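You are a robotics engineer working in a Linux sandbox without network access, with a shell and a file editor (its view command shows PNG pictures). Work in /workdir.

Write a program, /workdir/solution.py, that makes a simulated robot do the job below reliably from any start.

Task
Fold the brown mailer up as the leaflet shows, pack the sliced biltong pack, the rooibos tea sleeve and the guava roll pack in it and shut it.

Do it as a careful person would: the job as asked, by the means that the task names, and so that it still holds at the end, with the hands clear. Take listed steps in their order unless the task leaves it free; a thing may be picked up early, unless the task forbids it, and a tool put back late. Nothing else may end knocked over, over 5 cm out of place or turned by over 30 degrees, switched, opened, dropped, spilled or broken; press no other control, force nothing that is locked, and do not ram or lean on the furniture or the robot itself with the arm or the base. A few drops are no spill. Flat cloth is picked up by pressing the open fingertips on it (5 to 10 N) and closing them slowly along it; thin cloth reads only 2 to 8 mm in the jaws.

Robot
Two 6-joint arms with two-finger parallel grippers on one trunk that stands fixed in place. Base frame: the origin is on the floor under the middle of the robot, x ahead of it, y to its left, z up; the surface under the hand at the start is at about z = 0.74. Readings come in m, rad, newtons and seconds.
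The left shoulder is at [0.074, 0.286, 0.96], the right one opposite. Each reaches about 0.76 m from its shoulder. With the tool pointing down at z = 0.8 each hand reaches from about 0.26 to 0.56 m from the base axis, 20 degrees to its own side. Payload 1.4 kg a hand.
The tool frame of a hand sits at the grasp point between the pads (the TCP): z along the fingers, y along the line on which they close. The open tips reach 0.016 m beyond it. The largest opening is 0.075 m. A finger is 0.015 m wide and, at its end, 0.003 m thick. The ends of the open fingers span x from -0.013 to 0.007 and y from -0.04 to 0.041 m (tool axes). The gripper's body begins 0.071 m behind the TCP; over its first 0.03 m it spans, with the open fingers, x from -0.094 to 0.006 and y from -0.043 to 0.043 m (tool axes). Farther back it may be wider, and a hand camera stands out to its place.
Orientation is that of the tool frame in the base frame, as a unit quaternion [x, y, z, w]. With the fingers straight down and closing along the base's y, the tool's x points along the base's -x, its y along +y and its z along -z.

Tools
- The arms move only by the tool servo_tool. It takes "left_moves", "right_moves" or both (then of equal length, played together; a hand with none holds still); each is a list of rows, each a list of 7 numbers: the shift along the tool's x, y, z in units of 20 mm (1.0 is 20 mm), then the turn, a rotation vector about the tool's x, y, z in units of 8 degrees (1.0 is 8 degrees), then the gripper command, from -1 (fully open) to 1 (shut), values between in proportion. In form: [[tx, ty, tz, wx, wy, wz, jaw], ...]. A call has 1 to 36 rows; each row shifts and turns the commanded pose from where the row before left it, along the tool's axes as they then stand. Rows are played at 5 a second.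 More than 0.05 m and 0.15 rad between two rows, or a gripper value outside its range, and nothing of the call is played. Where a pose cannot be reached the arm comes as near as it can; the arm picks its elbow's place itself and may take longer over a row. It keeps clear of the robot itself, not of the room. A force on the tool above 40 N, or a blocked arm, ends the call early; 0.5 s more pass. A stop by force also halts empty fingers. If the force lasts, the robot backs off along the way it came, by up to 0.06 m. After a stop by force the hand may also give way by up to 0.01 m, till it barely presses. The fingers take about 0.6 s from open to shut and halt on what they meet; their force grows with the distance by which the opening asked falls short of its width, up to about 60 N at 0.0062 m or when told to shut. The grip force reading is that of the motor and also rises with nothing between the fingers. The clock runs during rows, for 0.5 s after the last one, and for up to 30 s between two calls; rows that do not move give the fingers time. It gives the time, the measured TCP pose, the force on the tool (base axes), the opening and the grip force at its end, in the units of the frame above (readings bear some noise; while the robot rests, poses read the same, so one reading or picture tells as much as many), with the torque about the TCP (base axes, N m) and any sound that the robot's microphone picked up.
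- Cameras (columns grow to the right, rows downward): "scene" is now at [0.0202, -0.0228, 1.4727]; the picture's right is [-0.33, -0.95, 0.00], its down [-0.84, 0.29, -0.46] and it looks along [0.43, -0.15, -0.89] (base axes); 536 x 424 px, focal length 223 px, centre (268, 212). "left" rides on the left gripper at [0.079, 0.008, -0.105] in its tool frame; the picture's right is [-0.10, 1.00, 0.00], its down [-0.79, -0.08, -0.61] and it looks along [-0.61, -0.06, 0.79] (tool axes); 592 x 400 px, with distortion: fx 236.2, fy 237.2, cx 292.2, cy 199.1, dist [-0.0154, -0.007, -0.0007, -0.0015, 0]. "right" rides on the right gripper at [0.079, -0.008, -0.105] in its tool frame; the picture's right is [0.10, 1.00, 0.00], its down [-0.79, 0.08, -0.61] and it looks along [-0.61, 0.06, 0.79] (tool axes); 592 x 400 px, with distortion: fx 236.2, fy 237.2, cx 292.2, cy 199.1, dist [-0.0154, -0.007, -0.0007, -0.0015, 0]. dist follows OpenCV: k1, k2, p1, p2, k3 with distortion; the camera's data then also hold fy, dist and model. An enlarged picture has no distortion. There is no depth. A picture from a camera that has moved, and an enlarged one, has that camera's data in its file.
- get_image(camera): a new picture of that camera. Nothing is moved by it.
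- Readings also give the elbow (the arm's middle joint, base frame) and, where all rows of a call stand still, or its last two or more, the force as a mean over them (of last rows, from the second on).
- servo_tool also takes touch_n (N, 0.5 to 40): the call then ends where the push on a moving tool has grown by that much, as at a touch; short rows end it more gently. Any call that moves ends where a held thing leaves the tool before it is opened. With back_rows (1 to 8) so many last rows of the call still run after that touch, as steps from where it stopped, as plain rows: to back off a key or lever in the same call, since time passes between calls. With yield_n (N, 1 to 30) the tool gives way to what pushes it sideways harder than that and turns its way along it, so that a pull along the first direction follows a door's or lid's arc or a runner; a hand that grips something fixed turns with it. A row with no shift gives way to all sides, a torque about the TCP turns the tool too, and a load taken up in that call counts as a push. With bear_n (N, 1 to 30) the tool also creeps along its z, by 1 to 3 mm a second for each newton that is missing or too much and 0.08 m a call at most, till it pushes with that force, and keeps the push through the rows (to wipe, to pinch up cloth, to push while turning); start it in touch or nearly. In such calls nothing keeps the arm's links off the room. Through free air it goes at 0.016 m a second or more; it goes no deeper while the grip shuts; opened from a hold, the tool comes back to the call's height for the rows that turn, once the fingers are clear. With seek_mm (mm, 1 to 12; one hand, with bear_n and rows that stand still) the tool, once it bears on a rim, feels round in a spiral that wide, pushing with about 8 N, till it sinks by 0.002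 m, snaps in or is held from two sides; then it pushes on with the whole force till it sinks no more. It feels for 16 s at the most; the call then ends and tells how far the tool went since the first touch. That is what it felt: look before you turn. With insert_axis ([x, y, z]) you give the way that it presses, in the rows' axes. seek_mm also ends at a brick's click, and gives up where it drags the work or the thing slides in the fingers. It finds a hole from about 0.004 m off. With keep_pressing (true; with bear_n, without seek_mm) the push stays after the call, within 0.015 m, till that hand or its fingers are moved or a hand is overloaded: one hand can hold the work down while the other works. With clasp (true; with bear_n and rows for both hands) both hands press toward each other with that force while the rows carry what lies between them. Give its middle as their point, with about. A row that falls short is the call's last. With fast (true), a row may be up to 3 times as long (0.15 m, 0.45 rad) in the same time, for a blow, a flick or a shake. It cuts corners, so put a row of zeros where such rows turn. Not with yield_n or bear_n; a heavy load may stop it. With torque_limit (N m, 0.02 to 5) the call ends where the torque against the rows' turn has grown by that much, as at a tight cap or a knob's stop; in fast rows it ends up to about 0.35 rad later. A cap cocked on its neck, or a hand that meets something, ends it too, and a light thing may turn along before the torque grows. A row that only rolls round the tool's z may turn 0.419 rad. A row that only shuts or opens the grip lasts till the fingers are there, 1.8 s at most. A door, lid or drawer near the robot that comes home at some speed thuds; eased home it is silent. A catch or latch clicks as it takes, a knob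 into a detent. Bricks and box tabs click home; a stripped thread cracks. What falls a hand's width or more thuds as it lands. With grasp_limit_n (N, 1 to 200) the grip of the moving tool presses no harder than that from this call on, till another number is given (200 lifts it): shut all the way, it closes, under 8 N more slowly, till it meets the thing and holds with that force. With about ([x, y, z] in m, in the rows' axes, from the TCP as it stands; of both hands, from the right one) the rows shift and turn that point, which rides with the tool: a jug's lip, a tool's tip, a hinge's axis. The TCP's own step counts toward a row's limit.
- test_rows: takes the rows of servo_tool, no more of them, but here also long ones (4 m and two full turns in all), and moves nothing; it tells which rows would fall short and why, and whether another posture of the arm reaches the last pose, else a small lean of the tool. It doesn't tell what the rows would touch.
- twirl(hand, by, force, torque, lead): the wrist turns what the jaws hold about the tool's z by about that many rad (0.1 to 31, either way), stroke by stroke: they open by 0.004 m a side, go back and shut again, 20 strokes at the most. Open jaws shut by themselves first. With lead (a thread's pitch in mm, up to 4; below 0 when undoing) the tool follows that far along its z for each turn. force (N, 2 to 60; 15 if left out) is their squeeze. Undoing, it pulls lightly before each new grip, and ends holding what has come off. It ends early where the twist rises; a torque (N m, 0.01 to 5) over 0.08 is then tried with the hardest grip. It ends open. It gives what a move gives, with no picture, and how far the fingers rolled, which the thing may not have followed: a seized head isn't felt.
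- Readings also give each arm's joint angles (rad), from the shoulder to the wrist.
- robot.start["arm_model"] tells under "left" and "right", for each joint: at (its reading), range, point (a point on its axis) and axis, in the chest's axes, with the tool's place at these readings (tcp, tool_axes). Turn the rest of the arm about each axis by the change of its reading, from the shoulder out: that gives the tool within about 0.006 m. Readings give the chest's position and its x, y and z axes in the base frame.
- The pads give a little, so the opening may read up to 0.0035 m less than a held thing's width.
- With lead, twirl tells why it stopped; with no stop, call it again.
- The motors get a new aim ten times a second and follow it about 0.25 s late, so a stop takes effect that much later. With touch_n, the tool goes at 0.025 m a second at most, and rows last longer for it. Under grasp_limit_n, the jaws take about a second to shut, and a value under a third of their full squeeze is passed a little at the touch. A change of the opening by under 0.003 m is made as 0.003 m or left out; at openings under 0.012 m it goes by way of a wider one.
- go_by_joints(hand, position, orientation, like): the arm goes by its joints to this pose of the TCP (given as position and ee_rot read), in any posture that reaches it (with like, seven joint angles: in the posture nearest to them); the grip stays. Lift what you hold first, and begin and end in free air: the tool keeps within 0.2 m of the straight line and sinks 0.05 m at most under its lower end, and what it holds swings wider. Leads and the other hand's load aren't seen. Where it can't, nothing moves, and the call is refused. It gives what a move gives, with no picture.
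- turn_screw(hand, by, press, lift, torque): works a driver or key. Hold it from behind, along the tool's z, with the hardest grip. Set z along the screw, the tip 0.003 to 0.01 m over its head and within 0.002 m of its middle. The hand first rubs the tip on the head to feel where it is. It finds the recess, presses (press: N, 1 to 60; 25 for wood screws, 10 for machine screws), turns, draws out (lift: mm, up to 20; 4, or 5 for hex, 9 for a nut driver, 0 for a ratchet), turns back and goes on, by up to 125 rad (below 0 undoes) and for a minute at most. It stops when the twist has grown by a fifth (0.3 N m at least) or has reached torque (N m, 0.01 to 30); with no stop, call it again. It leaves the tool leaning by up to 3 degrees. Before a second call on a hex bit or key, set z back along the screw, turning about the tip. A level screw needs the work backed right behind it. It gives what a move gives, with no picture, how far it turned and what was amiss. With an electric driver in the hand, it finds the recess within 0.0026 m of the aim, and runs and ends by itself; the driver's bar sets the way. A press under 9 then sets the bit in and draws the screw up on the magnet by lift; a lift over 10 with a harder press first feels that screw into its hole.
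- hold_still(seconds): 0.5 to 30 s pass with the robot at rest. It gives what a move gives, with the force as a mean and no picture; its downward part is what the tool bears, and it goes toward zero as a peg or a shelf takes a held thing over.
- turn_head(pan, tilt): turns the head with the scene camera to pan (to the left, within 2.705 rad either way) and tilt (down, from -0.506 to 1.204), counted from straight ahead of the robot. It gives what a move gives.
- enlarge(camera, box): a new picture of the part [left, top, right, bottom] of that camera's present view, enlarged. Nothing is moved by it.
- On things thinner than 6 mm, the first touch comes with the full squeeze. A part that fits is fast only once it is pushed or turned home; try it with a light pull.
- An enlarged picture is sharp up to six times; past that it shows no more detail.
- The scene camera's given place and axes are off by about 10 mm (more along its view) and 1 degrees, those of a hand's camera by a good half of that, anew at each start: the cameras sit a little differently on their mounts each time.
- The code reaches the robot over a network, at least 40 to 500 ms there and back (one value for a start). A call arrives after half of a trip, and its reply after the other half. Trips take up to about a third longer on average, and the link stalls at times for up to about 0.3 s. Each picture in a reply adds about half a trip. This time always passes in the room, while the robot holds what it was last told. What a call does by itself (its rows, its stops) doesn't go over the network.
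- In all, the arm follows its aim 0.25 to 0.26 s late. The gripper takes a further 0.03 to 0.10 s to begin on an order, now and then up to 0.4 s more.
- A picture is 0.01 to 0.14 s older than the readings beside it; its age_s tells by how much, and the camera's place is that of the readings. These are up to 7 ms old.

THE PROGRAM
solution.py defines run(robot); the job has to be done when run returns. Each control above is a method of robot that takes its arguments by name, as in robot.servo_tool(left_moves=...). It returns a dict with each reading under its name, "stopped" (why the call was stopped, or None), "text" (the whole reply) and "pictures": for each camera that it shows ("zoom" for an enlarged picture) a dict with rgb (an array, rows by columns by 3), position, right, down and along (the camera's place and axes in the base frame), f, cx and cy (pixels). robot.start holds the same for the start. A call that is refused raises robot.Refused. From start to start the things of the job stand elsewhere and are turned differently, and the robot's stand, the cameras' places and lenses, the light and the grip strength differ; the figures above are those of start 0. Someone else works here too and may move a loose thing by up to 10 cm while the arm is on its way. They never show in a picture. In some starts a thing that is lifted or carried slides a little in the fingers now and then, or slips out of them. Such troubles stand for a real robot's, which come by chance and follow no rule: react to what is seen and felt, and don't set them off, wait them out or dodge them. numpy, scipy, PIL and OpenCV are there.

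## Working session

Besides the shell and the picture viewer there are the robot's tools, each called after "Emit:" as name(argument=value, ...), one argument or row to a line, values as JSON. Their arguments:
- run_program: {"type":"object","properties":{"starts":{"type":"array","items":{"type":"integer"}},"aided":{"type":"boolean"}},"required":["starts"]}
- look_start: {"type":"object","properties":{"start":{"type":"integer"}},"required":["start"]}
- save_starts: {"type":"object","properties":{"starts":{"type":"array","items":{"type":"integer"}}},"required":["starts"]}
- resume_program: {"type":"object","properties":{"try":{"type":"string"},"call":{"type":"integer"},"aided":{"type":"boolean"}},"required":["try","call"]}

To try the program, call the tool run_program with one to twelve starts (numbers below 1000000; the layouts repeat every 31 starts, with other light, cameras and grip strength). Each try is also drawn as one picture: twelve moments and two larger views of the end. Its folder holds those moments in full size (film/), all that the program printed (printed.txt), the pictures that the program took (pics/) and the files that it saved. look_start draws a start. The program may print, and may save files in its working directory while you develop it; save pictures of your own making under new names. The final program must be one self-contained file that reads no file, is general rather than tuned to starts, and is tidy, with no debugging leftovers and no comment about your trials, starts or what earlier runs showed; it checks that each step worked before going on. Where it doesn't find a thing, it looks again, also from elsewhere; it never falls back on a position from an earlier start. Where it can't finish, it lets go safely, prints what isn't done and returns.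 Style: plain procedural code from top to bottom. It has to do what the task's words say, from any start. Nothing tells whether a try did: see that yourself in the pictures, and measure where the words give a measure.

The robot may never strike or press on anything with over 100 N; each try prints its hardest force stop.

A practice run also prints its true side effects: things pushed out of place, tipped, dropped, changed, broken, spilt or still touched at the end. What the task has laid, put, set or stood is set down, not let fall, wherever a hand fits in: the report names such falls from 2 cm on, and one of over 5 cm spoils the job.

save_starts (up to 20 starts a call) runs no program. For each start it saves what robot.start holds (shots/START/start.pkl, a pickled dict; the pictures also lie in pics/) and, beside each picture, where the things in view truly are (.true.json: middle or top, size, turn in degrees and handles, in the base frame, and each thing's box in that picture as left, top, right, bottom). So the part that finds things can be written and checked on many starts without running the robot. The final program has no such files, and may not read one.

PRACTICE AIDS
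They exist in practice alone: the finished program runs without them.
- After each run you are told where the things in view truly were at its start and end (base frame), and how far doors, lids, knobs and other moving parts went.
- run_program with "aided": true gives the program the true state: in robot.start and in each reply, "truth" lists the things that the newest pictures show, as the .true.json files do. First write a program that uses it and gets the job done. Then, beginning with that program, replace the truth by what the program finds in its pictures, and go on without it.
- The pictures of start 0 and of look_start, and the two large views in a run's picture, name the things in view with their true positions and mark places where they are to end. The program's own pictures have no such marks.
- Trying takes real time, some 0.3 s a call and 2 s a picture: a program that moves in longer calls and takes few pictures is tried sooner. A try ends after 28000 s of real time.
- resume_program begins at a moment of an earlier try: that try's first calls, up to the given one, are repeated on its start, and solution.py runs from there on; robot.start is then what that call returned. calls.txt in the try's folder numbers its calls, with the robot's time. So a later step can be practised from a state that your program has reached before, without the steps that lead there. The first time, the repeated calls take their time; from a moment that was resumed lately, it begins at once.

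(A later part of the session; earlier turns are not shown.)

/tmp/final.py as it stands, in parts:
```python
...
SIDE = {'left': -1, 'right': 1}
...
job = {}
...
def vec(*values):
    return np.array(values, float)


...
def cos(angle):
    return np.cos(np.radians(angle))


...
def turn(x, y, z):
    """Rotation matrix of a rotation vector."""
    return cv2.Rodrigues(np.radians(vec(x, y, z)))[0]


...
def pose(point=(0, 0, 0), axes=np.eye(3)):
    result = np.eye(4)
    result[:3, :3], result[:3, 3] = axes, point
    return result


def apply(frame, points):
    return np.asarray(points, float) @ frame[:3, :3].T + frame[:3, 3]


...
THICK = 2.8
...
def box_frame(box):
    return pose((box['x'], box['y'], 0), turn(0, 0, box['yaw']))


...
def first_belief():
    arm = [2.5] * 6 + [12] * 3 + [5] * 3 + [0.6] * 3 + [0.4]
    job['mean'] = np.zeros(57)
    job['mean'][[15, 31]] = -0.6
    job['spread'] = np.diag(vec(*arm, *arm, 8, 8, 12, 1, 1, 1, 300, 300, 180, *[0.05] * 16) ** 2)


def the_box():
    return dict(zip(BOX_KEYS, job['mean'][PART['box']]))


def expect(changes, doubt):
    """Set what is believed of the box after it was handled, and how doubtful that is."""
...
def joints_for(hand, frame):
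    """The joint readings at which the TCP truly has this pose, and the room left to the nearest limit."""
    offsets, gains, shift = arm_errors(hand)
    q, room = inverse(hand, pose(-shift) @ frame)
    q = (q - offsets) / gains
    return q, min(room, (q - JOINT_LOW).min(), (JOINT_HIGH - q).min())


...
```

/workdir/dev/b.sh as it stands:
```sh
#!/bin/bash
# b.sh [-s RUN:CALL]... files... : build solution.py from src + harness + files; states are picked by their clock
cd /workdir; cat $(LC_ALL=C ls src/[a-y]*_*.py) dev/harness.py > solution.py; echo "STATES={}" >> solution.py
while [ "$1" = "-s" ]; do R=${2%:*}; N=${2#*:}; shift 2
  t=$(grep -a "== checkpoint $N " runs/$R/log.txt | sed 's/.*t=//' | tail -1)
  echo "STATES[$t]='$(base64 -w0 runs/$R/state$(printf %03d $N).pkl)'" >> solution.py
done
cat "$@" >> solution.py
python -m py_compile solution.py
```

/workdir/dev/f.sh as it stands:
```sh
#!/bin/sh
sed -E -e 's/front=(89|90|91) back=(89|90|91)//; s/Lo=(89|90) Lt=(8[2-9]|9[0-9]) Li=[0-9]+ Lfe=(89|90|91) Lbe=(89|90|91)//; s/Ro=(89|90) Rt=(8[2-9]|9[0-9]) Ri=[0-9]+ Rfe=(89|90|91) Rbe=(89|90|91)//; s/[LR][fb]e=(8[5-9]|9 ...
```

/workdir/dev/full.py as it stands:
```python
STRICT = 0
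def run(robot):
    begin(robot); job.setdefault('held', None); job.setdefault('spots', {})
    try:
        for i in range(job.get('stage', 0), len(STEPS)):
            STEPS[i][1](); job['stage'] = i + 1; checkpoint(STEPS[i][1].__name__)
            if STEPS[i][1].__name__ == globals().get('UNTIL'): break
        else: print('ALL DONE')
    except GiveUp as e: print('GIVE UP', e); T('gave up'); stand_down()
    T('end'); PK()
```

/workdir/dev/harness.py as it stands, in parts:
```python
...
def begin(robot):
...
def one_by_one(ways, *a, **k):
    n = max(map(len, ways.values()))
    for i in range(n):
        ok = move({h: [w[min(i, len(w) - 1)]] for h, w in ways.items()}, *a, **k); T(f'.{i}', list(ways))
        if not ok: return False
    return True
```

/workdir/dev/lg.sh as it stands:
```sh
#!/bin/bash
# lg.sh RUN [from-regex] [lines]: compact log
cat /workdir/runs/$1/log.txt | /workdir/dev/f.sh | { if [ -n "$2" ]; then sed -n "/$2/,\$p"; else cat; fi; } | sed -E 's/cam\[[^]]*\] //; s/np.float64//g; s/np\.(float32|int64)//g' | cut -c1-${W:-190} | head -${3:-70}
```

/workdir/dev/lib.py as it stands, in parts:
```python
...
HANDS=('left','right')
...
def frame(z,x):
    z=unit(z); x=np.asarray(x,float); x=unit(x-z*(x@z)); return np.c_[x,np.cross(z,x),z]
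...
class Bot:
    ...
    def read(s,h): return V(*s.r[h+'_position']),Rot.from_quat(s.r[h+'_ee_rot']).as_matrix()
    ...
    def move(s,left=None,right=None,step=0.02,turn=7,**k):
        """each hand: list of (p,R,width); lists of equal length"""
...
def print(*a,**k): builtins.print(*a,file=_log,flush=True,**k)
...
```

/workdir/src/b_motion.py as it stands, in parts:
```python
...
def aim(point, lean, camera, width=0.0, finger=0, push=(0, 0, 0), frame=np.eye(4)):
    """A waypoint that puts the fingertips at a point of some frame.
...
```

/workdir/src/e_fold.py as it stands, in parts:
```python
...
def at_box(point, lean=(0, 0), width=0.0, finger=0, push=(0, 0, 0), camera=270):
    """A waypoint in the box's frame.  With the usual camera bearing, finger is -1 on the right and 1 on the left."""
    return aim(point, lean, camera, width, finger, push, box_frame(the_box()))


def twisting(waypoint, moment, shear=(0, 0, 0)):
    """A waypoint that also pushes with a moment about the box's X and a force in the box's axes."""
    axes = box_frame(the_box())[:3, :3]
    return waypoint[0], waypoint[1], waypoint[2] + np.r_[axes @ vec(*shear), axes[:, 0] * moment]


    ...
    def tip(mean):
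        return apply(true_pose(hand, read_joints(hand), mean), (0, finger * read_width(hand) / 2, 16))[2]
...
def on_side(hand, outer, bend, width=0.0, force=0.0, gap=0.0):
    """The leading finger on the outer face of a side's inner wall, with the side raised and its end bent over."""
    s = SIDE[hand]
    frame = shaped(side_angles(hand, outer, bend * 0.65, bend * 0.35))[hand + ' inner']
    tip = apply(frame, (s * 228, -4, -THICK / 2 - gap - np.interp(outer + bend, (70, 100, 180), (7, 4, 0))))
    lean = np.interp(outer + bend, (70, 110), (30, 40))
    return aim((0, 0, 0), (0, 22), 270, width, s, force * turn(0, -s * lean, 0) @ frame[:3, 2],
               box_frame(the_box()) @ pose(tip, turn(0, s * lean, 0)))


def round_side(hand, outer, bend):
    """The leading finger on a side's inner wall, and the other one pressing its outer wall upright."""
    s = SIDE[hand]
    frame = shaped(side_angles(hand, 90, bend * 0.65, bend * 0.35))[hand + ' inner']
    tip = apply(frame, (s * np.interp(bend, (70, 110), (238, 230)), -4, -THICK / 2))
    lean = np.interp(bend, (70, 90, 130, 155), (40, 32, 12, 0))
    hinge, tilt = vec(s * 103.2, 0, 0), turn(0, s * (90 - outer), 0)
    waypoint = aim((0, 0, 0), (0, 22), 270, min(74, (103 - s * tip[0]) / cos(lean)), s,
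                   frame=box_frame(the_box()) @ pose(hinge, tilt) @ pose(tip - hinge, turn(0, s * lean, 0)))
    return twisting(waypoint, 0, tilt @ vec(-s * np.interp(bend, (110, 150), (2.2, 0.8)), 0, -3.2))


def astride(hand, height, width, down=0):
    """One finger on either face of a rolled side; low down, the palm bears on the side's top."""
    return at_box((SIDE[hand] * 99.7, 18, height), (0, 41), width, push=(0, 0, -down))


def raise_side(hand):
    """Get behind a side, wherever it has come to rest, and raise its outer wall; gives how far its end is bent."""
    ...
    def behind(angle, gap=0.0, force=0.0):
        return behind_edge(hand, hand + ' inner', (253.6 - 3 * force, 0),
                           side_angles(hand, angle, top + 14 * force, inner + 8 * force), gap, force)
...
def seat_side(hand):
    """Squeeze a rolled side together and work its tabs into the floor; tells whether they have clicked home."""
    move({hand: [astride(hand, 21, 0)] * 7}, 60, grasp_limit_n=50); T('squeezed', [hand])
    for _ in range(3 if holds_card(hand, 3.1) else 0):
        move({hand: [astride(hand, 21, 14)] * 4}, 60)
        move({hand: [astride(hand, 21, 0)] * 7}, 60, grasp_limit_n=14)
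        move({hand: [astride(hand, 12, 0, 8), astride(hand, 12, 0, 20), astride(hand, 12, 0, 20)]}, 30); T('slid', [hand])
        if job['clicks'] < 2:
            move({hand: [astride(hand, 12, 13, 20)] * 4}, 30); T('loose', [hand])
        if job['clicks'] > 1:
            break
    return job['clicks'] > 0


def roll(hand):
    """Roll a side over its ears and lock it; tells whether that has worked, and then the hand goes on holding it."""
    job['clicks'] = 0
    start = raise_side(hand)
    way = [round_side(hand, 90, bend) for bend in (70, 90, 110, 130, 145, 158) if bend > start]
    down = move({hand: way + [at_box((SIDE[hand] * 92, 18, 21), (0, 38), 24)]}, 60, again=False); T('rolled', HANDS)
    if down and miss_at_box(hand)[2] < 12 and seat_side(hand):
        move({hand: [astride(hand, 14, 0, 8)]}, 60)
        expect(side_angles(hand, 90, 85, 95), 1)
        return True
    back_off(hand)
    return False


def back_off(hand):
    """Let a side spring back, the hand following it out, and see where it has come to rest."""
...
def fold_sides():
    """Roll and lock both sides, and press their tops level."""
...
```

```bash
cd /workdir && python - <<'E'
import re
s=open('src/e_fold.py').read()
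s=s.replace("tip = apply(frame, (s * 228, -4, -THICK / 2 - gap","tip = apply(frame, (s * 228, 12, -THICK / 2 - gap")
s=s.replace("return aim((0, 0, 0), (0, 22), 270, width, s, force * turn(0, -s * lean, 0) @ frame[:3, 2],","return aim((0, 0, 0), (0, 30), 270, width, s, force * turn(0, -s * lean, 0) @ frame[:3, 2],")
s=s.replace("(238, 230)), -4, -THICK / 2))","(238, 231)), 14, -THICK / 2))")
s=s.replace("waypoint = aim((0, 0, 0), (0, 22), 270, min(74,","waypoint = aim((0, 0, 0), (0, np.interp(bend, (90, 145), (30, 40))), 270, min(74,")
s=s.replace("(253.6 - 3 * force, 0),","(253.6 - 3 * force, 8),")
s=s.replace("at_box((SIDE[hand] * 99.7, 18, height), (0, 41)","at_box((SIDE[hand] * 99.7, 16, height), (0, 41)")
s=s.replace("move({hand: [astride(hand, 21, 0)] * 7}, 60, grasp_limit_n=50)","move({hand: [astride(hand, 27, 0)] * 7}, 60, grasp_limit_n=50)")
s=s.replace("down = move({hand: way + [at_box((SIDE[hand] * 92, 18, 21), (0, 38), 24)]}, 60, again=False)","down = move({hand: way}, 60, again=False)")
open('src/e_fold.py','w').write(s)
E
cat $(LC_ALL=C ls src/[a-y]*_*.py) > /tmp/lib.py; cat >> /tmp/lib.py <<'E'
first_belief(); expect({'x':400,'y':0,'yaw':-90,'front':90,'back':90},1)
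np.set_printoptions(precision=0, suppress=True)
for h in HANDS:
    for w,t in [(on_side(h,a,42,74),f'on{a}') for a in (36,50,64,78,90)]+[(round_side(h,90,b),f'r{b}') for b in (70,90,110,130,145,158)]+[(round_side(h,50,70),'r50,70'),(astride(h,12,0),'as')]:
        q,r=joints_for(h,w[0]); F=np.linalg.inv(box_frame(the_box()))@w[0]
        print(h,t,q,round(r,1),round(w[1]),'tip',apply(F,(0,0,16)),'body',apply(F,(-94,43,-71)),apply(F,(-94,-43,-71)),'cam',apply(F,(79,0,-105)))
E
python /tmp/lib.py
```

```text
left on36 [  2.  15. 137.  -6. -29.  16.] 38.2 74 tip [-214.   12.   73.] body [-315.   50.  154.] [-242.   50.  200.] cam [-248. -117.  129.]
left on50 [ -1.  13. 137.  -7. -29.  21.] 38.0 74 tip [-186.   12.   88.] body [-293.   50.  162.] [-222.   50.  212.] cam [-224. -117.  141.]
left on64 [ -5.  13. 138. -11. -30.  27.] 37.4 74 tip [-156.   12.   95.] body [-267.   50.  163.] [-200.   50.  217.] cam [-197. -117.  146.]
left on78 [-11.  14. 137. -14. -27.  33.] 37.5 74 tip [-126.   12.   97.] body [-238.   50.  163.] [-172.   50.  218.] cam [-168. -117.  147.]
left on90 [-15.  16. 137. -17. -24.  36.] 38.2 74 tip [-101.   12.   93.] body [-213.   50.  159.] [-147.   50.  214.] cam [-143. -117.  143.]
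left r70 [-20.  21. 136. -22. -21.  40.] 39.4 73 tip [-75.  14.  76.] body [-187.   52.  142.] [-121.   52.  197.] cam [-117. -115.  126.]
left r90 [-23.  22. 133. -16. -13.  37.] 42.4 67 tip [-75.  14.  62.] body [-176.   52.  143.] [-103.   52.  188.] cam [-109. -115.  117.]
left r110 [-28.  22. 132. -14.  -1.  35.] 43.3 56 tip [-77.  14.  51.] body [-164.   44.  151.] [-84.  44. 183.] cam [ -98. -119.  104.]
left r130 [-33.  24. 130. -12.  11.  34.] 44.7 45 tip [-81.  14.  41.] body [-149.   36.  155.] [-65.  36. 173.] cam [ -91. -122.   88.]
left r145 [-37.  26. 129. -11.  20.  32.] 45.7 35 tip [-85.  14.  34.] body [-139.   30.  157.] [-53.  30. 164.] cam [ -89. -124.   76.]
left r158 [-38.  27. 127.  -8.  23.  31.] 47.8 26 tip [-90.  14.  29.] body [-133.   30.  156.] [-47.  30. 156.] cam [ -90. -124.   71.]
left r50,70 [  2.  52. 142. -87. -61.  70.] 0.8 73 tip [-131.   14.   76.] body [-259.   52.   55.] [-244.   52.  140.] cam [-195. -115.   88.]
left as [-37.  30. 130. -15.  23.  29.] 45.1 0 tip [-100.   16.   12.] body [-143.   30.  139.] [-57.  30. 139.] cam [-100. -123.   51.]
right on36 [ -2.  15. 137.  -6.  29. -16.] 38.2 74 tip [214.  12.  73.] body [242.  50. 200.] [315.  50. 154.] cam [ 248. -117.  129.]
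right on50 [  1.  13. 137.  -7.  29. -21.] 38.0 74 tip [186.  12.  88.] body [222.  50. 212.] [293.  50. 162.] cam [ 224. -117.  141.]
right on64 [  5.  13. 138. -11.  30. -27.] 37.4 74 tip [156.  12.  95.] body [200.  50. 217.] [267.  50. 163.] cam [ 197. -117.  146.]
right on78 [ 11.  14. 137. -14.  27. -33.] 37.5 74 tip [126.  12.  97.] body [172.  50. 218.] [238.  50. 163.] cam [ 168. -117.  147.]
right on90 [ 15.  16. 137. -17.  24. -36.] 38.2 74 tip [101.  12.  93.] body [147.  50. 214.] [213.  50. 159.] cam [ 143. -117.  143.]
right r70 [ 20.  21. 136. -22.  21. -40.] 39.4 73 tip [75. 14. 76.] body [121.  52. 197.] [187.  52. 142.] cam [ 117. -115.  126.]
right r90 [ 23.  22. 133. -16.  13. -37.] 42.4 67 tip [75. 14. 62.] body [103.  52. 188.] [176.  52. 143.] cam [ 109. -115.  117.]
right r110 [ 28.  22. 132. -14.   1. -35.] 43.3 56 tip [77. 14. 51.] body [ 84.  44. 183.] [164.  44. 151.] cam [  98. -119.  104.]
right r130 [ 33.  24. 130. -12. -11. -34.] 44.7 45 tip [81. 14. 41.] body [ 65.  36. 173.] [149.  36. 155.] cam [  91. -122.   88.]
right r145 [ 37.  26. 129. -11. -20. -32.] 45.7 35 tip [85. 14. 34.] body [ 53.  30. 164.] [139.  30. 157.] cam [  89. -124.   76.]
right r158 [ 38.  27. 127.  -8. -23. -31.] 47.8 26 tip [90. 14. 29.] body [ 47.  30. 156.] [133.  30. 156.] cam [  90. -124.   71.]
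right r50,70 [ -2.  52. 142. -87.  61. -70.] 0.8 73 tip [131.  14.  76.] body [244.  52. 140.] [259.  52.  55.] cam [ 195. -115.   88.]
right as [ 37.  30. 130. -15. -23. -29.] 45.1 0 tip [100.  16.  12.] body [ 57.  30. 139.] [143.  30. 139.] cam [ 100. -123.   51.]
```

```bash
cd /workdir && python - <<'E'
s=open('src/e_fold.py').read()
old=s[s.index("    hinge, tilt = vec(s * 103.2"):s.index("    return twisting(waypoint, 0, tilt @")]
new='''    hinge, tilt = vec(s * 103.2, 0, 0), turn(0, s * (90 - outer), 0)
    place = pose(hinge + tilt @ (tip - hinge), turn(0, s * (lean + (90 - outer) / 2), 0))
    waypoint = aim((0, 0, 0), (0, np.interp(bend, (90, 145), (30, 40))), 270, min(74, (103 - s * tip[0]) / cos(lean)), s,
                   frame=box_frame(the_box()) @ place)
'''
s=s.replace(old,new)
open('src/e_fold.py','w').write(s)
E
cat > /tmp/u.py <<'E'
STRICT = 0
def run(robot):
    begin(robot)
    try:
        if job['reply']['clock'] > STATE_T:
            hand = 'right'; job['clicks'] = 0
            start = raise_side(hand)
            one_by_one({hand: [round_side(hand, 90, bend) for bend in (70, 90, 110, 130, 145, 158)]}, 60)
            back_off(hand)
        fold_sides()
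    except GiveUp as e: print('GIVE UP', e)
E
grep -a "checkpoint 190" runs/081_start6/log.txt; grep -a "checkpoint 185" runs/081_start5/log.txt
```

```text
== checkpoint 190 raise_back_wall t=464
== checkpoint 185 raise_back_wall t=368
```

```bash
cd /workdir && sed -i 's/STATE_T/400/' /tmp/u.py && dev/b.sh -s 081_start6:190 -s 081_start5:185 /tmp/u.py
```

```text
(no output)
```

Emit:
resume_program(
  try="081_start6",
  call=190,
  aided=true,
)

```text
start 6: the program ran to its end; ended at 565 s after 43 calls; force stops 0; side effects: none; picture: runs/086_start6/film.png
truly, at the start (base frame, m): brown mailer middle [0.514, -0.06, 0.741], turned 46.0 degrees; sliced biltong pack middle [0.399, 0.354, 0.748], turned 126.0 degrees; brown mailer inside top [0.512, -0.057, 0.743], turned 46.0 degrees; rooibos tea sleeve middle [0.636, -0.269, 0.749], turned -148.0 degrees; guava roll pack middle [0.453, -0.332, 0.748], turned 68.0 degrees; brown mailer tuck flap middle [0.309, 0.14, 0.741], turned to -0.0 degrees (shut 90.0, open 0.0); brown mailer lid middle [0.375, 0.075, 0.741], turned to -0.0 degrees (shut 90.0, open 0.0); brown mailer left lid wing middle [0.292, -0.01, 0.741], turned to 0.0 degrees (shut 90.0, open 0.0); brown mailer right lid wing middle [0.459, 0.161, 0.741], turned to 0.0 degrees (shut 90.0, open 0.0); brown mailer back wall middle [0.444, 0.008, 0.741], turned to -0.0 degrees (shut 90.0, open 0.0); brown mailer left back ear middle [0.356, -0.084, 0.741], turned to 0.0 degrees (shut 90.0, open 0.0); brown mailer right back ear middle [0.534, 0.099, 0.741], turned to 0.0 degrees (shut 90.0, open 0.0); brown mailer left outer wall middle [0.417, -0.161, 0.741], turned to 0.0 degrees (shut 90.0, open 0.0); brown mailer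 right outer wall middle [0.612, 0.04, 0.741], turned to 0.0 degrees (shut 90.0, open 0.0); brown mailer left wall top middle [0.389, -0.189, 0.741], turned to 0.0 degrees (shut 90.0, open 0.0); brown mailer right wall top middle [0.64, 0.069, 0.741], turned to 0.0 degrees (shut 90.0, open 0.0)
truly, at the end (base frame, m): brown mailer middle [0.404, 0.002, 0.741], turned -90.0 degrees; sliced biltong pack middle [0.41, 0.441, 0.748], turned 127.0 degrees; brown mailer inside top [0.408, 0.002, 0.743], turned -90.0 degrees; rooibos tea sleeve middle [0.527, -0.502, 0.749], turned -152.0 degrees; guava roll pack middle [0.459, -0.39, 0.748], turned 68.0 degrees; brown mailer right lid wing middle [0.468, -0.118, 0.875], turned to 0.2 degrees (shut 90.0, open 0.0); brown mailer right wall top middle [0.404, -0.098, 0.814], turned to 93.3 degrees (shut 90.0, open 0.0); brown mailer left lid wing middle [0.47, 0.121, 0.875], turned to -1.3 degrees (shut 90.0, open 0.0); brown mailer left wall top middle [0.405, 0.102, 0.814], turned to 90.9 degrees (shut 90.0, open 0.0); brown mailer right outer wall middle [0.404, -0.101, 0.778], turned to 89.6 degrees (shut 90.0, open 0.0); brown mailer left outer wall middle [0.405, 0.106, 0.778], turned to 89.6 degrees (shut 90.0, open 0.0); brown mailer right inner wall middle [0.404, -0.094, 0.778], turned to 86.1 degrees (shut 90.0, open 0.0); brown mailer left inner wall middle [0.405, 0.098, 0.778], turned to 88.5 degrees (shut 90.0, open 0.0); brown mailer right back ear middle [0.438, -0.098, 0.777], turned to 89.6 degrees (shut 90.0, open 0.0); brown mailer left back ear middle [0.439, 0.102, 0.777], turned to 89.6 degrees (shut 90.0, open 0.0); brown mailer lid middle [0.469, 0.002, 0.874], turned to -1.2 degrees (shut 90.0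, open 0.0)
truly, parts that move: brown mailer tuck flap turns from 90 (shut) to 0 (open) degrees: -0 at the start, -0 to -0 on the way, -0 at the end; brown mailer lid turns from 90 (shut) to 0 (open) degrees: -0 at the start, -10.8 to -0 on the way, -1.2 at the end; brown mailer left lid wing turns from 90 (shut) to 0 (open) degrees: 0 at the start, -1.8 to 0 on the way, -1.3 at the end; brown mailer right lid wing turns from 90 (shut) to 0 (open) degrees: 0 at the start, 0 to 0.3 on the way, 0.2 at the end; brown mailer back wall turns from 90 (shut) to 0 (open) degrees: -0 at the start, -0 to 90.6 on the way, 89.3 at the end; brown mailer left back ear turns from 90 (shut) to 0 (open) degrees: 0 at the start, 0 to 91.8 on the way, 89.6 at the end; brown mailer right back ear turns from 90 (shut) to 0 (open) degrees: 0 at the start, 0 to 90.2 on the way, 89.6 at the end; brown mailer left outer wall turns from 90 (shut) to 0 (open) degrees: 0 at the start, 0 to 90.3 on the way, 89.6 at the end
```

Emit:
resume_program(
  try="081_start5",
  call=185,
  aided=true,
)

```text
start 5: the program ran to its end; ended at 433 s after 31 calls; force stops 1, the hardest at 40 N; side effects: none; picture: runs/087_start5/film.png
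truly, at the start (base frame, m): brown mailer middle [0.481, 0.088, 0.741], turned 155.0 degrees; sliced biltong pack middle [0.42, 0.362, 0.748], turned 151.0 degrees; brown mailer inside top [0.479, 0.085, 0.743], turned 155.0 degrees; rooibos tea sleeve middle [0.412, -0.312, 0.749], turned -142.0 degrees; guava roll pack middle [0.251, -0.397, 0.748], turned -51.0 degrees; brown mailer tuck flap middle [0.361, -0.173, 0.741], turned to -0.0 degrees (shut 90.0, open 0.0); brown mailer lid middle [0.399, -0.088, 0.741], turned to -0.0 degrees (shut 90.0, open 0.0); brown mailer right lid wing middle [0.291, -0.039, 0.741], turned to 0.0 degrees (shut 90.0, open 0.0); brown mailer left lid wing middle [0.508, -0.138, 0.741], turned to 0.0 degrees (shut 90.0, open 0.0); brown mailer back wall middle [0.44, -0.001, 0.741], turned to -0.0 degrees (shut 90.0, open 0.0); brown mailer right back ear middle [0.324, 0.054, 0.741], turned to 0.0 degrees (shut 90.0, open 0.0); brown mailer right inner wall middle [0.281, 0.18, 0.741], turned to 0.0 degrees (shut 90.0, open 0.0); brown mailer right wall top middle [0.317, 0.163, 0.741], turned to 0.0 degrees (shut 90.0, open 0.0); brown mailer right outer wall middle [0.353, 0.147, 0.741], turned to 0.0 degrees (shut 90.0, open 0.0); brown mailer left back ear middle [0.556, -0.053, 0.741], turned to 0.0 degrees (shut 90.0, open 0.0); brown mailer right front ear middle [0.405, 0.229, 0.741], turned to -0.0 degrees (shut 90.0, open 0.0)
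truly, at the end (base frame, m): brown mailer middle [0.406, 0.004, 0.741], turned -90.0 degrees; sliced biltong pack middle [0.429, 0.435, 0.748], turned 151.0 degrees; brown mailer inside top [0.41, 0.004, 0.743], turned -90.0 degrees; rooibos tea sleeve middle [0.483, -0.386, 0.749], turned -143.0 degrees; guava roll pack middle [0.319, -0.398, 0.748], turned -51.0 degrees; brown mailer right lid wing middle [0.47, -0.115, 0.875], turned to 0.2 degrees (shut 90.0, open 0.0); brown mailer left lid wing middle [0.471, 0.123, 0.875], turned to -1.4 degrees (shut 90.0, open 0.0); brown mailer left wall top middle [0.407, 0.104, 0.814], turned to 93.7 degrees (shut 90.0, open 0.0); brown mailer right wall top middle [0.406, -0.096, 0.814], turned to 91.6 degrees (shut 90.0, open 0.0); brown mailer left outer wall middle [0.407, 0.108, 0.778], turned to 89.6 degrees (shut 90.0, open 0.0); brown mailer right outer wall middle [0.406, -0.099, 0.778], turned to 89.6 degrees (shut 90.0, open 0.0); brown mailer left inner wall middle [0.407, 0.101, 0.778], turned to 85.7 degrees (shut 90.0, open 0.0); brown mailer right inner wall middle [0.406, -0.092, 0.778], turned to 87.8 degrees (shut 90.0, open 0.0); brown mailer right back ear middle [0.44, -0.096, 0.777], turned to 89.5 degrees (shut 90.0, open 0.0); brown mailer left back ear middle [0.441, 0.104, 0.777], turned to 89.6 degrees (shut 90.0, open 0.0); brown mailer front wall middle [0.345, 0.004, 0.778], turned to 90.1 degrees (shut 90.0, open 0.0)
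truly, parts that move: brown mailer tuck flap turns from 90 (shut) to 0 (open) degrees: -0 at the start, -0 to 0.4 on the way, 0.4 at the end; brown mailer lid turns from 90 (shut) to 0 (open) degrees: -0 at the start, -11.8 to 0.2 on the way, -1.5 at the end; brown mailer right lid wing turns from 90 (shut) to 0 (open) degrees: 0 at the start, 0 to 0.3 on the way, 0.2 at the end; brown mailer left lid wing turns from 90 (shut) to 0 (open) degrees: 0 at the start, -1.5 to 0.3 on the way, -1.4 at the end; brown mailer back wall turns from 90 (shut) to 0 (open) degrees: -0 at the start, -0 to 90.5 on the way, 89 at the end; brown mailer right back ear turns from 90 (shut) to 0 (open) degrees: 0 at the start, 0 to 172 on the way, 89.5 at the end; brown mailer right inner wall turns from 90 (shut) to 0 (open) degrees: 0 at the start, 0 to 110 on the way, 87.8 at the end; brown mailer right wall top turns from 90 (shut) to 0 (open) degrees: 0 at the start, 0 to 98.9 on the way, 91.6 at the end
```

```bash
cd /workdir && W=250 dev/lg.sh 086_start6 "" 60; W=250 dev/lg.sh 087_start5 "" 50
```

```text
[193] raised (399,1,-90.2) lid=-11 Lt=13 Lfe=96 Lw=-2 Ro=74 Rt=51 Ri=15 Rfe=102 | r tip[105.5 7.7 92.2] e[ 0.8 -0.8 -0.6] F[ 1.6 -4.2 0.5] w74.2
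[194] .0 (399,1,-90.3) lid=-11 Lt=13 Lfe=96 Lw=-2 Ro=90 Rt=55 Ri=14 Rfe=102 | r tip[79. 6.3 74.1] e[ 0.4 -4.2 -1.9] F[ 1.8 -0.7 1.8] w74.5
[195] .1 (399,1,-90.3) lid=-11 Lt=13 Lfe=96 Lw=-2 Ro=90 Rt=77 Ri=15 Rfe=102 | r tip[78.7 6.2 58.3] e[ 0.7 -4.2 -3.4] F[ 1.3 -2.7 2. ] w66.8
[196] .2 (398,2,-90.8) lid=-11 Lt=13 Lfe=96 Lw=-2 Ro=90 Rt=96 Ri=17 Rfe=101 | r tip[81. 7.3 47.9] e[-0.3 -4.9 -3.2] F[ 2.9 -1.7 1.8] w56.0
[197] .3 (398,2,-90.9) lid=-11 Lt=13 Lfe=96 Lw=-2 Ro=90 Rt=99 Ri=36 Rfe=96 | r tip[85.2 8.6 38.3] e[ 0. -3.7 -2.4] F[ 3.4 -2.1 3.6] w43.7
[198] .4 (398,2,-91.1) lid=-11 Lt=13 Lfe=96 Lw=-2 Ro=90 Rt=99 Ri=50 Rfe=94 | r tip[88.3 9.2 31.2] e[-1.2 -3.4 -2.8] F[ 1.4 -1.3 3.2] w35.7
 ![199] stopped in row 2 (right hand): the held thing left the tool
[202] .5 (399,3,-90.9) lid=-11 Lt=13 Lfe=96 Lw=-2 Ro=90 Rt=98 Ri=63 | r tip[93.7 8.3 28.1] e[-1.7 -3. -0.9] F[ 3.2 -2.3 3.5] w25.5
[203] backed off (398,3,-90.9) lid=-11 Lt=13 Lfe=96 Lw=-2 Ro=90 Rt=58 Ri=35 
 look [-443, -355, -164, -67, -98] card 756 bare 0.009
 obs[205] s ok 1019/1382 box[-0.3 2. -0.8] Lt=12 Li=3 Ro=52 Rt=49 Ri=45 
 obs[205] r ok 392/635 box[-0.1 0. 0. ] Lt=12 Li=3 Rt=53 Ri=42 
 ERR [-2.7 -3.6 -0.3] Ro:52/90 Rt:53/58 Ri:42/35
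[208] raised (398,3,-91.3) lid=-11 Lt=13 Lfe=96 Lw=-2 Ro=84 Rt=59 Ri=35 | r tip[82.7 2.8 61.3] e[ 4.3 -8.4 -10.2] F[ 1.4 -2.7 1.8] w72.1
[209] rolled (398,4,-91.6) lid=-11 Lt=13 Lfe=96 Lw=-2 | l tip[-94.5 33.1 28.4] e[ 3. -0.7 -1.4] F[ 0.1 -1.8 13.2] w2.1 | r tip[94.2 4.6 25.7] e[-0.4 -7.1 -3.2] F[ 1.4 -2.2 4.6] w25.9
[210] squeezed (400,4,-90.5) lid=-11 Lt=13 Lfe=96 Lw=-2 Ro=90 Rt=69 Ri=112 | r tip[103.6 5.6 27.5] e[-0.9 -4.4 0.7] F[-1.3 0.5 -0.3] w8.4
 ![213] None ['heard: click, click']
[213] slid (400,4,-90.5) lid=-11 Lt=13 Lfe=96 Lw=-2 | r tip[104.2 0.1 11.7] e[-0.2 -9.7 -0. ] F[-0.3 -4.3 28.2] w9.1
[215] left off (399,5,-90.0) front=91 back=87 lid=-11 Lt=13 Lfe=96 | l tip[-96.7 2.7 72.8] e[-0.8 0.3 -1. ] F[ 1.4 1.8 -0.6] w36.0 | r tip[102.9 7.6 19.8] e[-2.5 -2.5 5.9] F[ 2.4 -2.8 11.3] w9.1
 look [] card 564 bare 0.015
 obs[217] s ok 922/1122 box[2.3 1.4 1.8] lid=-5 Lt=12 Li=3 
 obs[217] l ok 427/556 box[ 0. -0.1 0. ] Lt=12 Li=3 
 ERR [-1.4 -4.2 0.5] lid:-5/-11
[220] raised (400,5,-90.0) front=91 back=87 lid=-2 Lo=73 Lt=57 Li=13 Lfe=96 | l tip[-95.9 8.4 92.4] e[ 1.1 -0.2 -0.4] F[-2.3 -2. 2.5] w73.8
[221] rolled (401,4,-90.4) front=91 back=87 lid=-2 Lo=90 Lt=98 Li=62 | l tip[-86.5 8.2 30.2] e[ 0.5 -0.9 1. ] F[-3.1 -4.6 6.6] w26.2 | r tip[102.8 6.5 19.6] e[-1.7 -2.3 5.7] F[ 1. -1.7 9.6] w9.1
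[222] squeezed (402,2,-91.0) front=91 back=87 lid=-2 Lo=90 Lt=70 Li=110 | l tip[-97.7 10.7 32.6] e[1. 1.6 5.4] F[ 0.9 -0.4 2.7] w8.4
[225] slid (403,3,-91.1) front=91 back=87 lid=-2 Lo=90 Lt=76 Li=104 | l tip[-95.7 -1.4 10.6] e[ 1.9 -8.8 -1.2] F[-0. -4.2 28.8] w8.8
 ![226] None ['heard: click, click']
[226] loose (403,3,-91.2) lid=-2 | l tip[-94.2 -1.6 9. ] e[ 3.3 -8.8 -2.7] F[ 1.8 -1.1 26.3] w12.6
[229] tops (404,3,-90.0) lid=-2 | l tip[-95.8 -25.4 73.9] e[-0.7 -5.7 -2. ] F[ 1.1 -1.1 19.3] w0.0 | r tip[ 97.8 -22.9 72.7] e[-1.9 -5.1 -3.2] F[-1.2 0.8 16.5] w0.0
[230] free (404,2,-90.0) lid=-2 | l tip[-267.9 -49.8 128.9] e[ 0.5 -0.8 -1.1] F[ 0.2 -2.2 -0.4] w0.0 | r tip[271.2 -44.7 128.6] e[-0.4 -1. -1.4] F[-0.3 0.1 0.3] w0.0
 look [-106, -85] card 611 bare 0.025
 obs[233] s ok 1105/1416 box[ 5.5 -2.3 -0.7] 
 obs[233] l BAD 345/923 box[-0.2 0. 0. ] 
 obs[233] r ok 508/798 box[-0.2 -0.2 0. ] 
 ERR [-1.1 -3.7 -0.1] 
[188] raised (400,2,-89.0) lid=-12 Lt=11 Li=4 Lfe=94 Ro=71 Rt=56 Ri=16 Rfe=102 | r tip[104.7 3.1 92.5] e[-0.4 -1.2 -0.2] F[ 2.5 -1.8 1.7] w74.0
[189] rolled (400,3,-89.4) lid=-12 Lt=11 Li=4 Lfe=94 Ro=90 Rt=99 Ri=62 | l tip[-96.6 34.1 28.1] e[ 0.8 -1.9 -1.7] F[ 1. -0.5 13.7] w2.2 | r tip[93.9 6.3 30.2] e[-1. -0.9 1. ] F[ 3.2 -2.3 5.1] w25.4
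[190] squeezed (401,4,-88.9) lid=-12 Lt=11 Li=4 Lfe=94 Ro=90 Rt=70 Ri=110 | r tip[105. 8.5 32.5] e[-0.8 1.2 5.3] F[-0.5 -0.1 1.8] w8.5
[193] slid (401,4,-88.9) lid=-12 Lt=11 Li=4 Lfe=94 Ro=90 Rt=71 Ri=109 | r tip[107.1 -0.8 12.6] e[ 1.4 -7.7 0.8] F[ 1.2 -5.7 28.1] w8.6
 ![194] stopped in row 2 (right hand): the force on the tool passed its limit at 40 N
[197] loose (403,4,-88.6) lid=-12 Lt=11 Li=4 Lfe=94 Lw=-2 | r tip[105.6 -2.3 10.1] e[-0.1 -6.5 -1.7] F[-0.3 -1.9 25.9] w12.8
[199] left off (403,4,-88.7) lid=-12 Lt=11 Li=4 | l tip[-97.3 2. 71.9] e[-0.4 0.8 -1.8] F[ 1.7 2.3 -1. ] w36.2 | r tip[103.6 5.3 18.9] e[-2. 0.5 4.8] F[ 1.3 -2.1 11.3] w8.8
 look [] card 571 bare 0.026
 obs[201] s ok 862/1108 box[5.2 0.9 1.4] lid=-5 Lt=12 Li=3 Rfe=94
 obs[201] l ok 327/454 box[ 0. 0. -0.] Lt=12 Li=3 Rfe=94
 ERR [-3.6 -5. 0. ] lid:-5/-12 Lfe:93/88 Rt:85/93 Ri:95/88 Rfe:94/90
[204] raised (404,4,-89.0) front=90 back=88 lid=-2 Lo=75 Lt=50 Li=17 | l tip[-94.8 6. 93.6] e[ 1.5 -0.6 0.9] F[-2.6 -2.5 1.9] w74.3
[205] rolled (405,3,-89.1) front=90 back=88 lid=-2 | l tip[-86.1 8.3 32.1] e[0.1 0.7 2.9] F[-3.7 -2.9 6.2] w24.5 | r tip[104.1 3.8 18.9] e[-0.6 0.2 4.8] F[ 0.9 -1.4 9. ] w8.8
[206] squeezed (406,1,-90.0) front=90 back=88 lid=-2 Lo=90 Lt=72 Li=109 | l tip[-96.9 10.1 34.1] e[1.1 2.9 7. ] F[-0. -0.8 2.4] w8.6
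 ![209] None ['heard: click, click']
[209] slid (406,2,-90.0) front=90 back=88 lid=-2 Lo=90 Lt=81 Li=99 | l tip[-98.8 2. 13.2] e[-1.8 -4.8 1.3] F[-1.5 -4.2 27.2] w9.0
[212] tops (406,4,-90.0) lid=-2 | l tip[-92.8 -24.2 74.4] e[-0.6 -3.1 -1.6] F[-0.1 1. 18.5] w0.0 | r tip[103.5 -21.2 73.7] e[ 0.7 -4.6 -2.2] F[-0.5 -1. 20.4] w0.0
[213] free (406,4,-90.0) lid=-2 | l tip[-262.8 -55.1 129.5] e[ 1.2 -1.9 -0.5] F[-0. -3.9 -0.8] w0.0 | r tip[275. -41.7 129.8] e[-0.9 -1.6 -0.2] F[ 0.4 -3.4 -0.7] w0.0
 look [-91, -99] card 642 bare 0.020
 obs[216] s ok 1173/1567 box[ 3.5 0.7 -1.8] 
 obs[216] l ok 409/825 box[-0.1 0.1 -0. ] 
 obs[216] r ok 314/558 box[-0.1 0. -0. ] 
 ERR [-3.3 -4.2 -0.4] Li:90/86
```

```bash
cd /workdir && dev/b.sh dev/full.py
```

```text
(no output)
```

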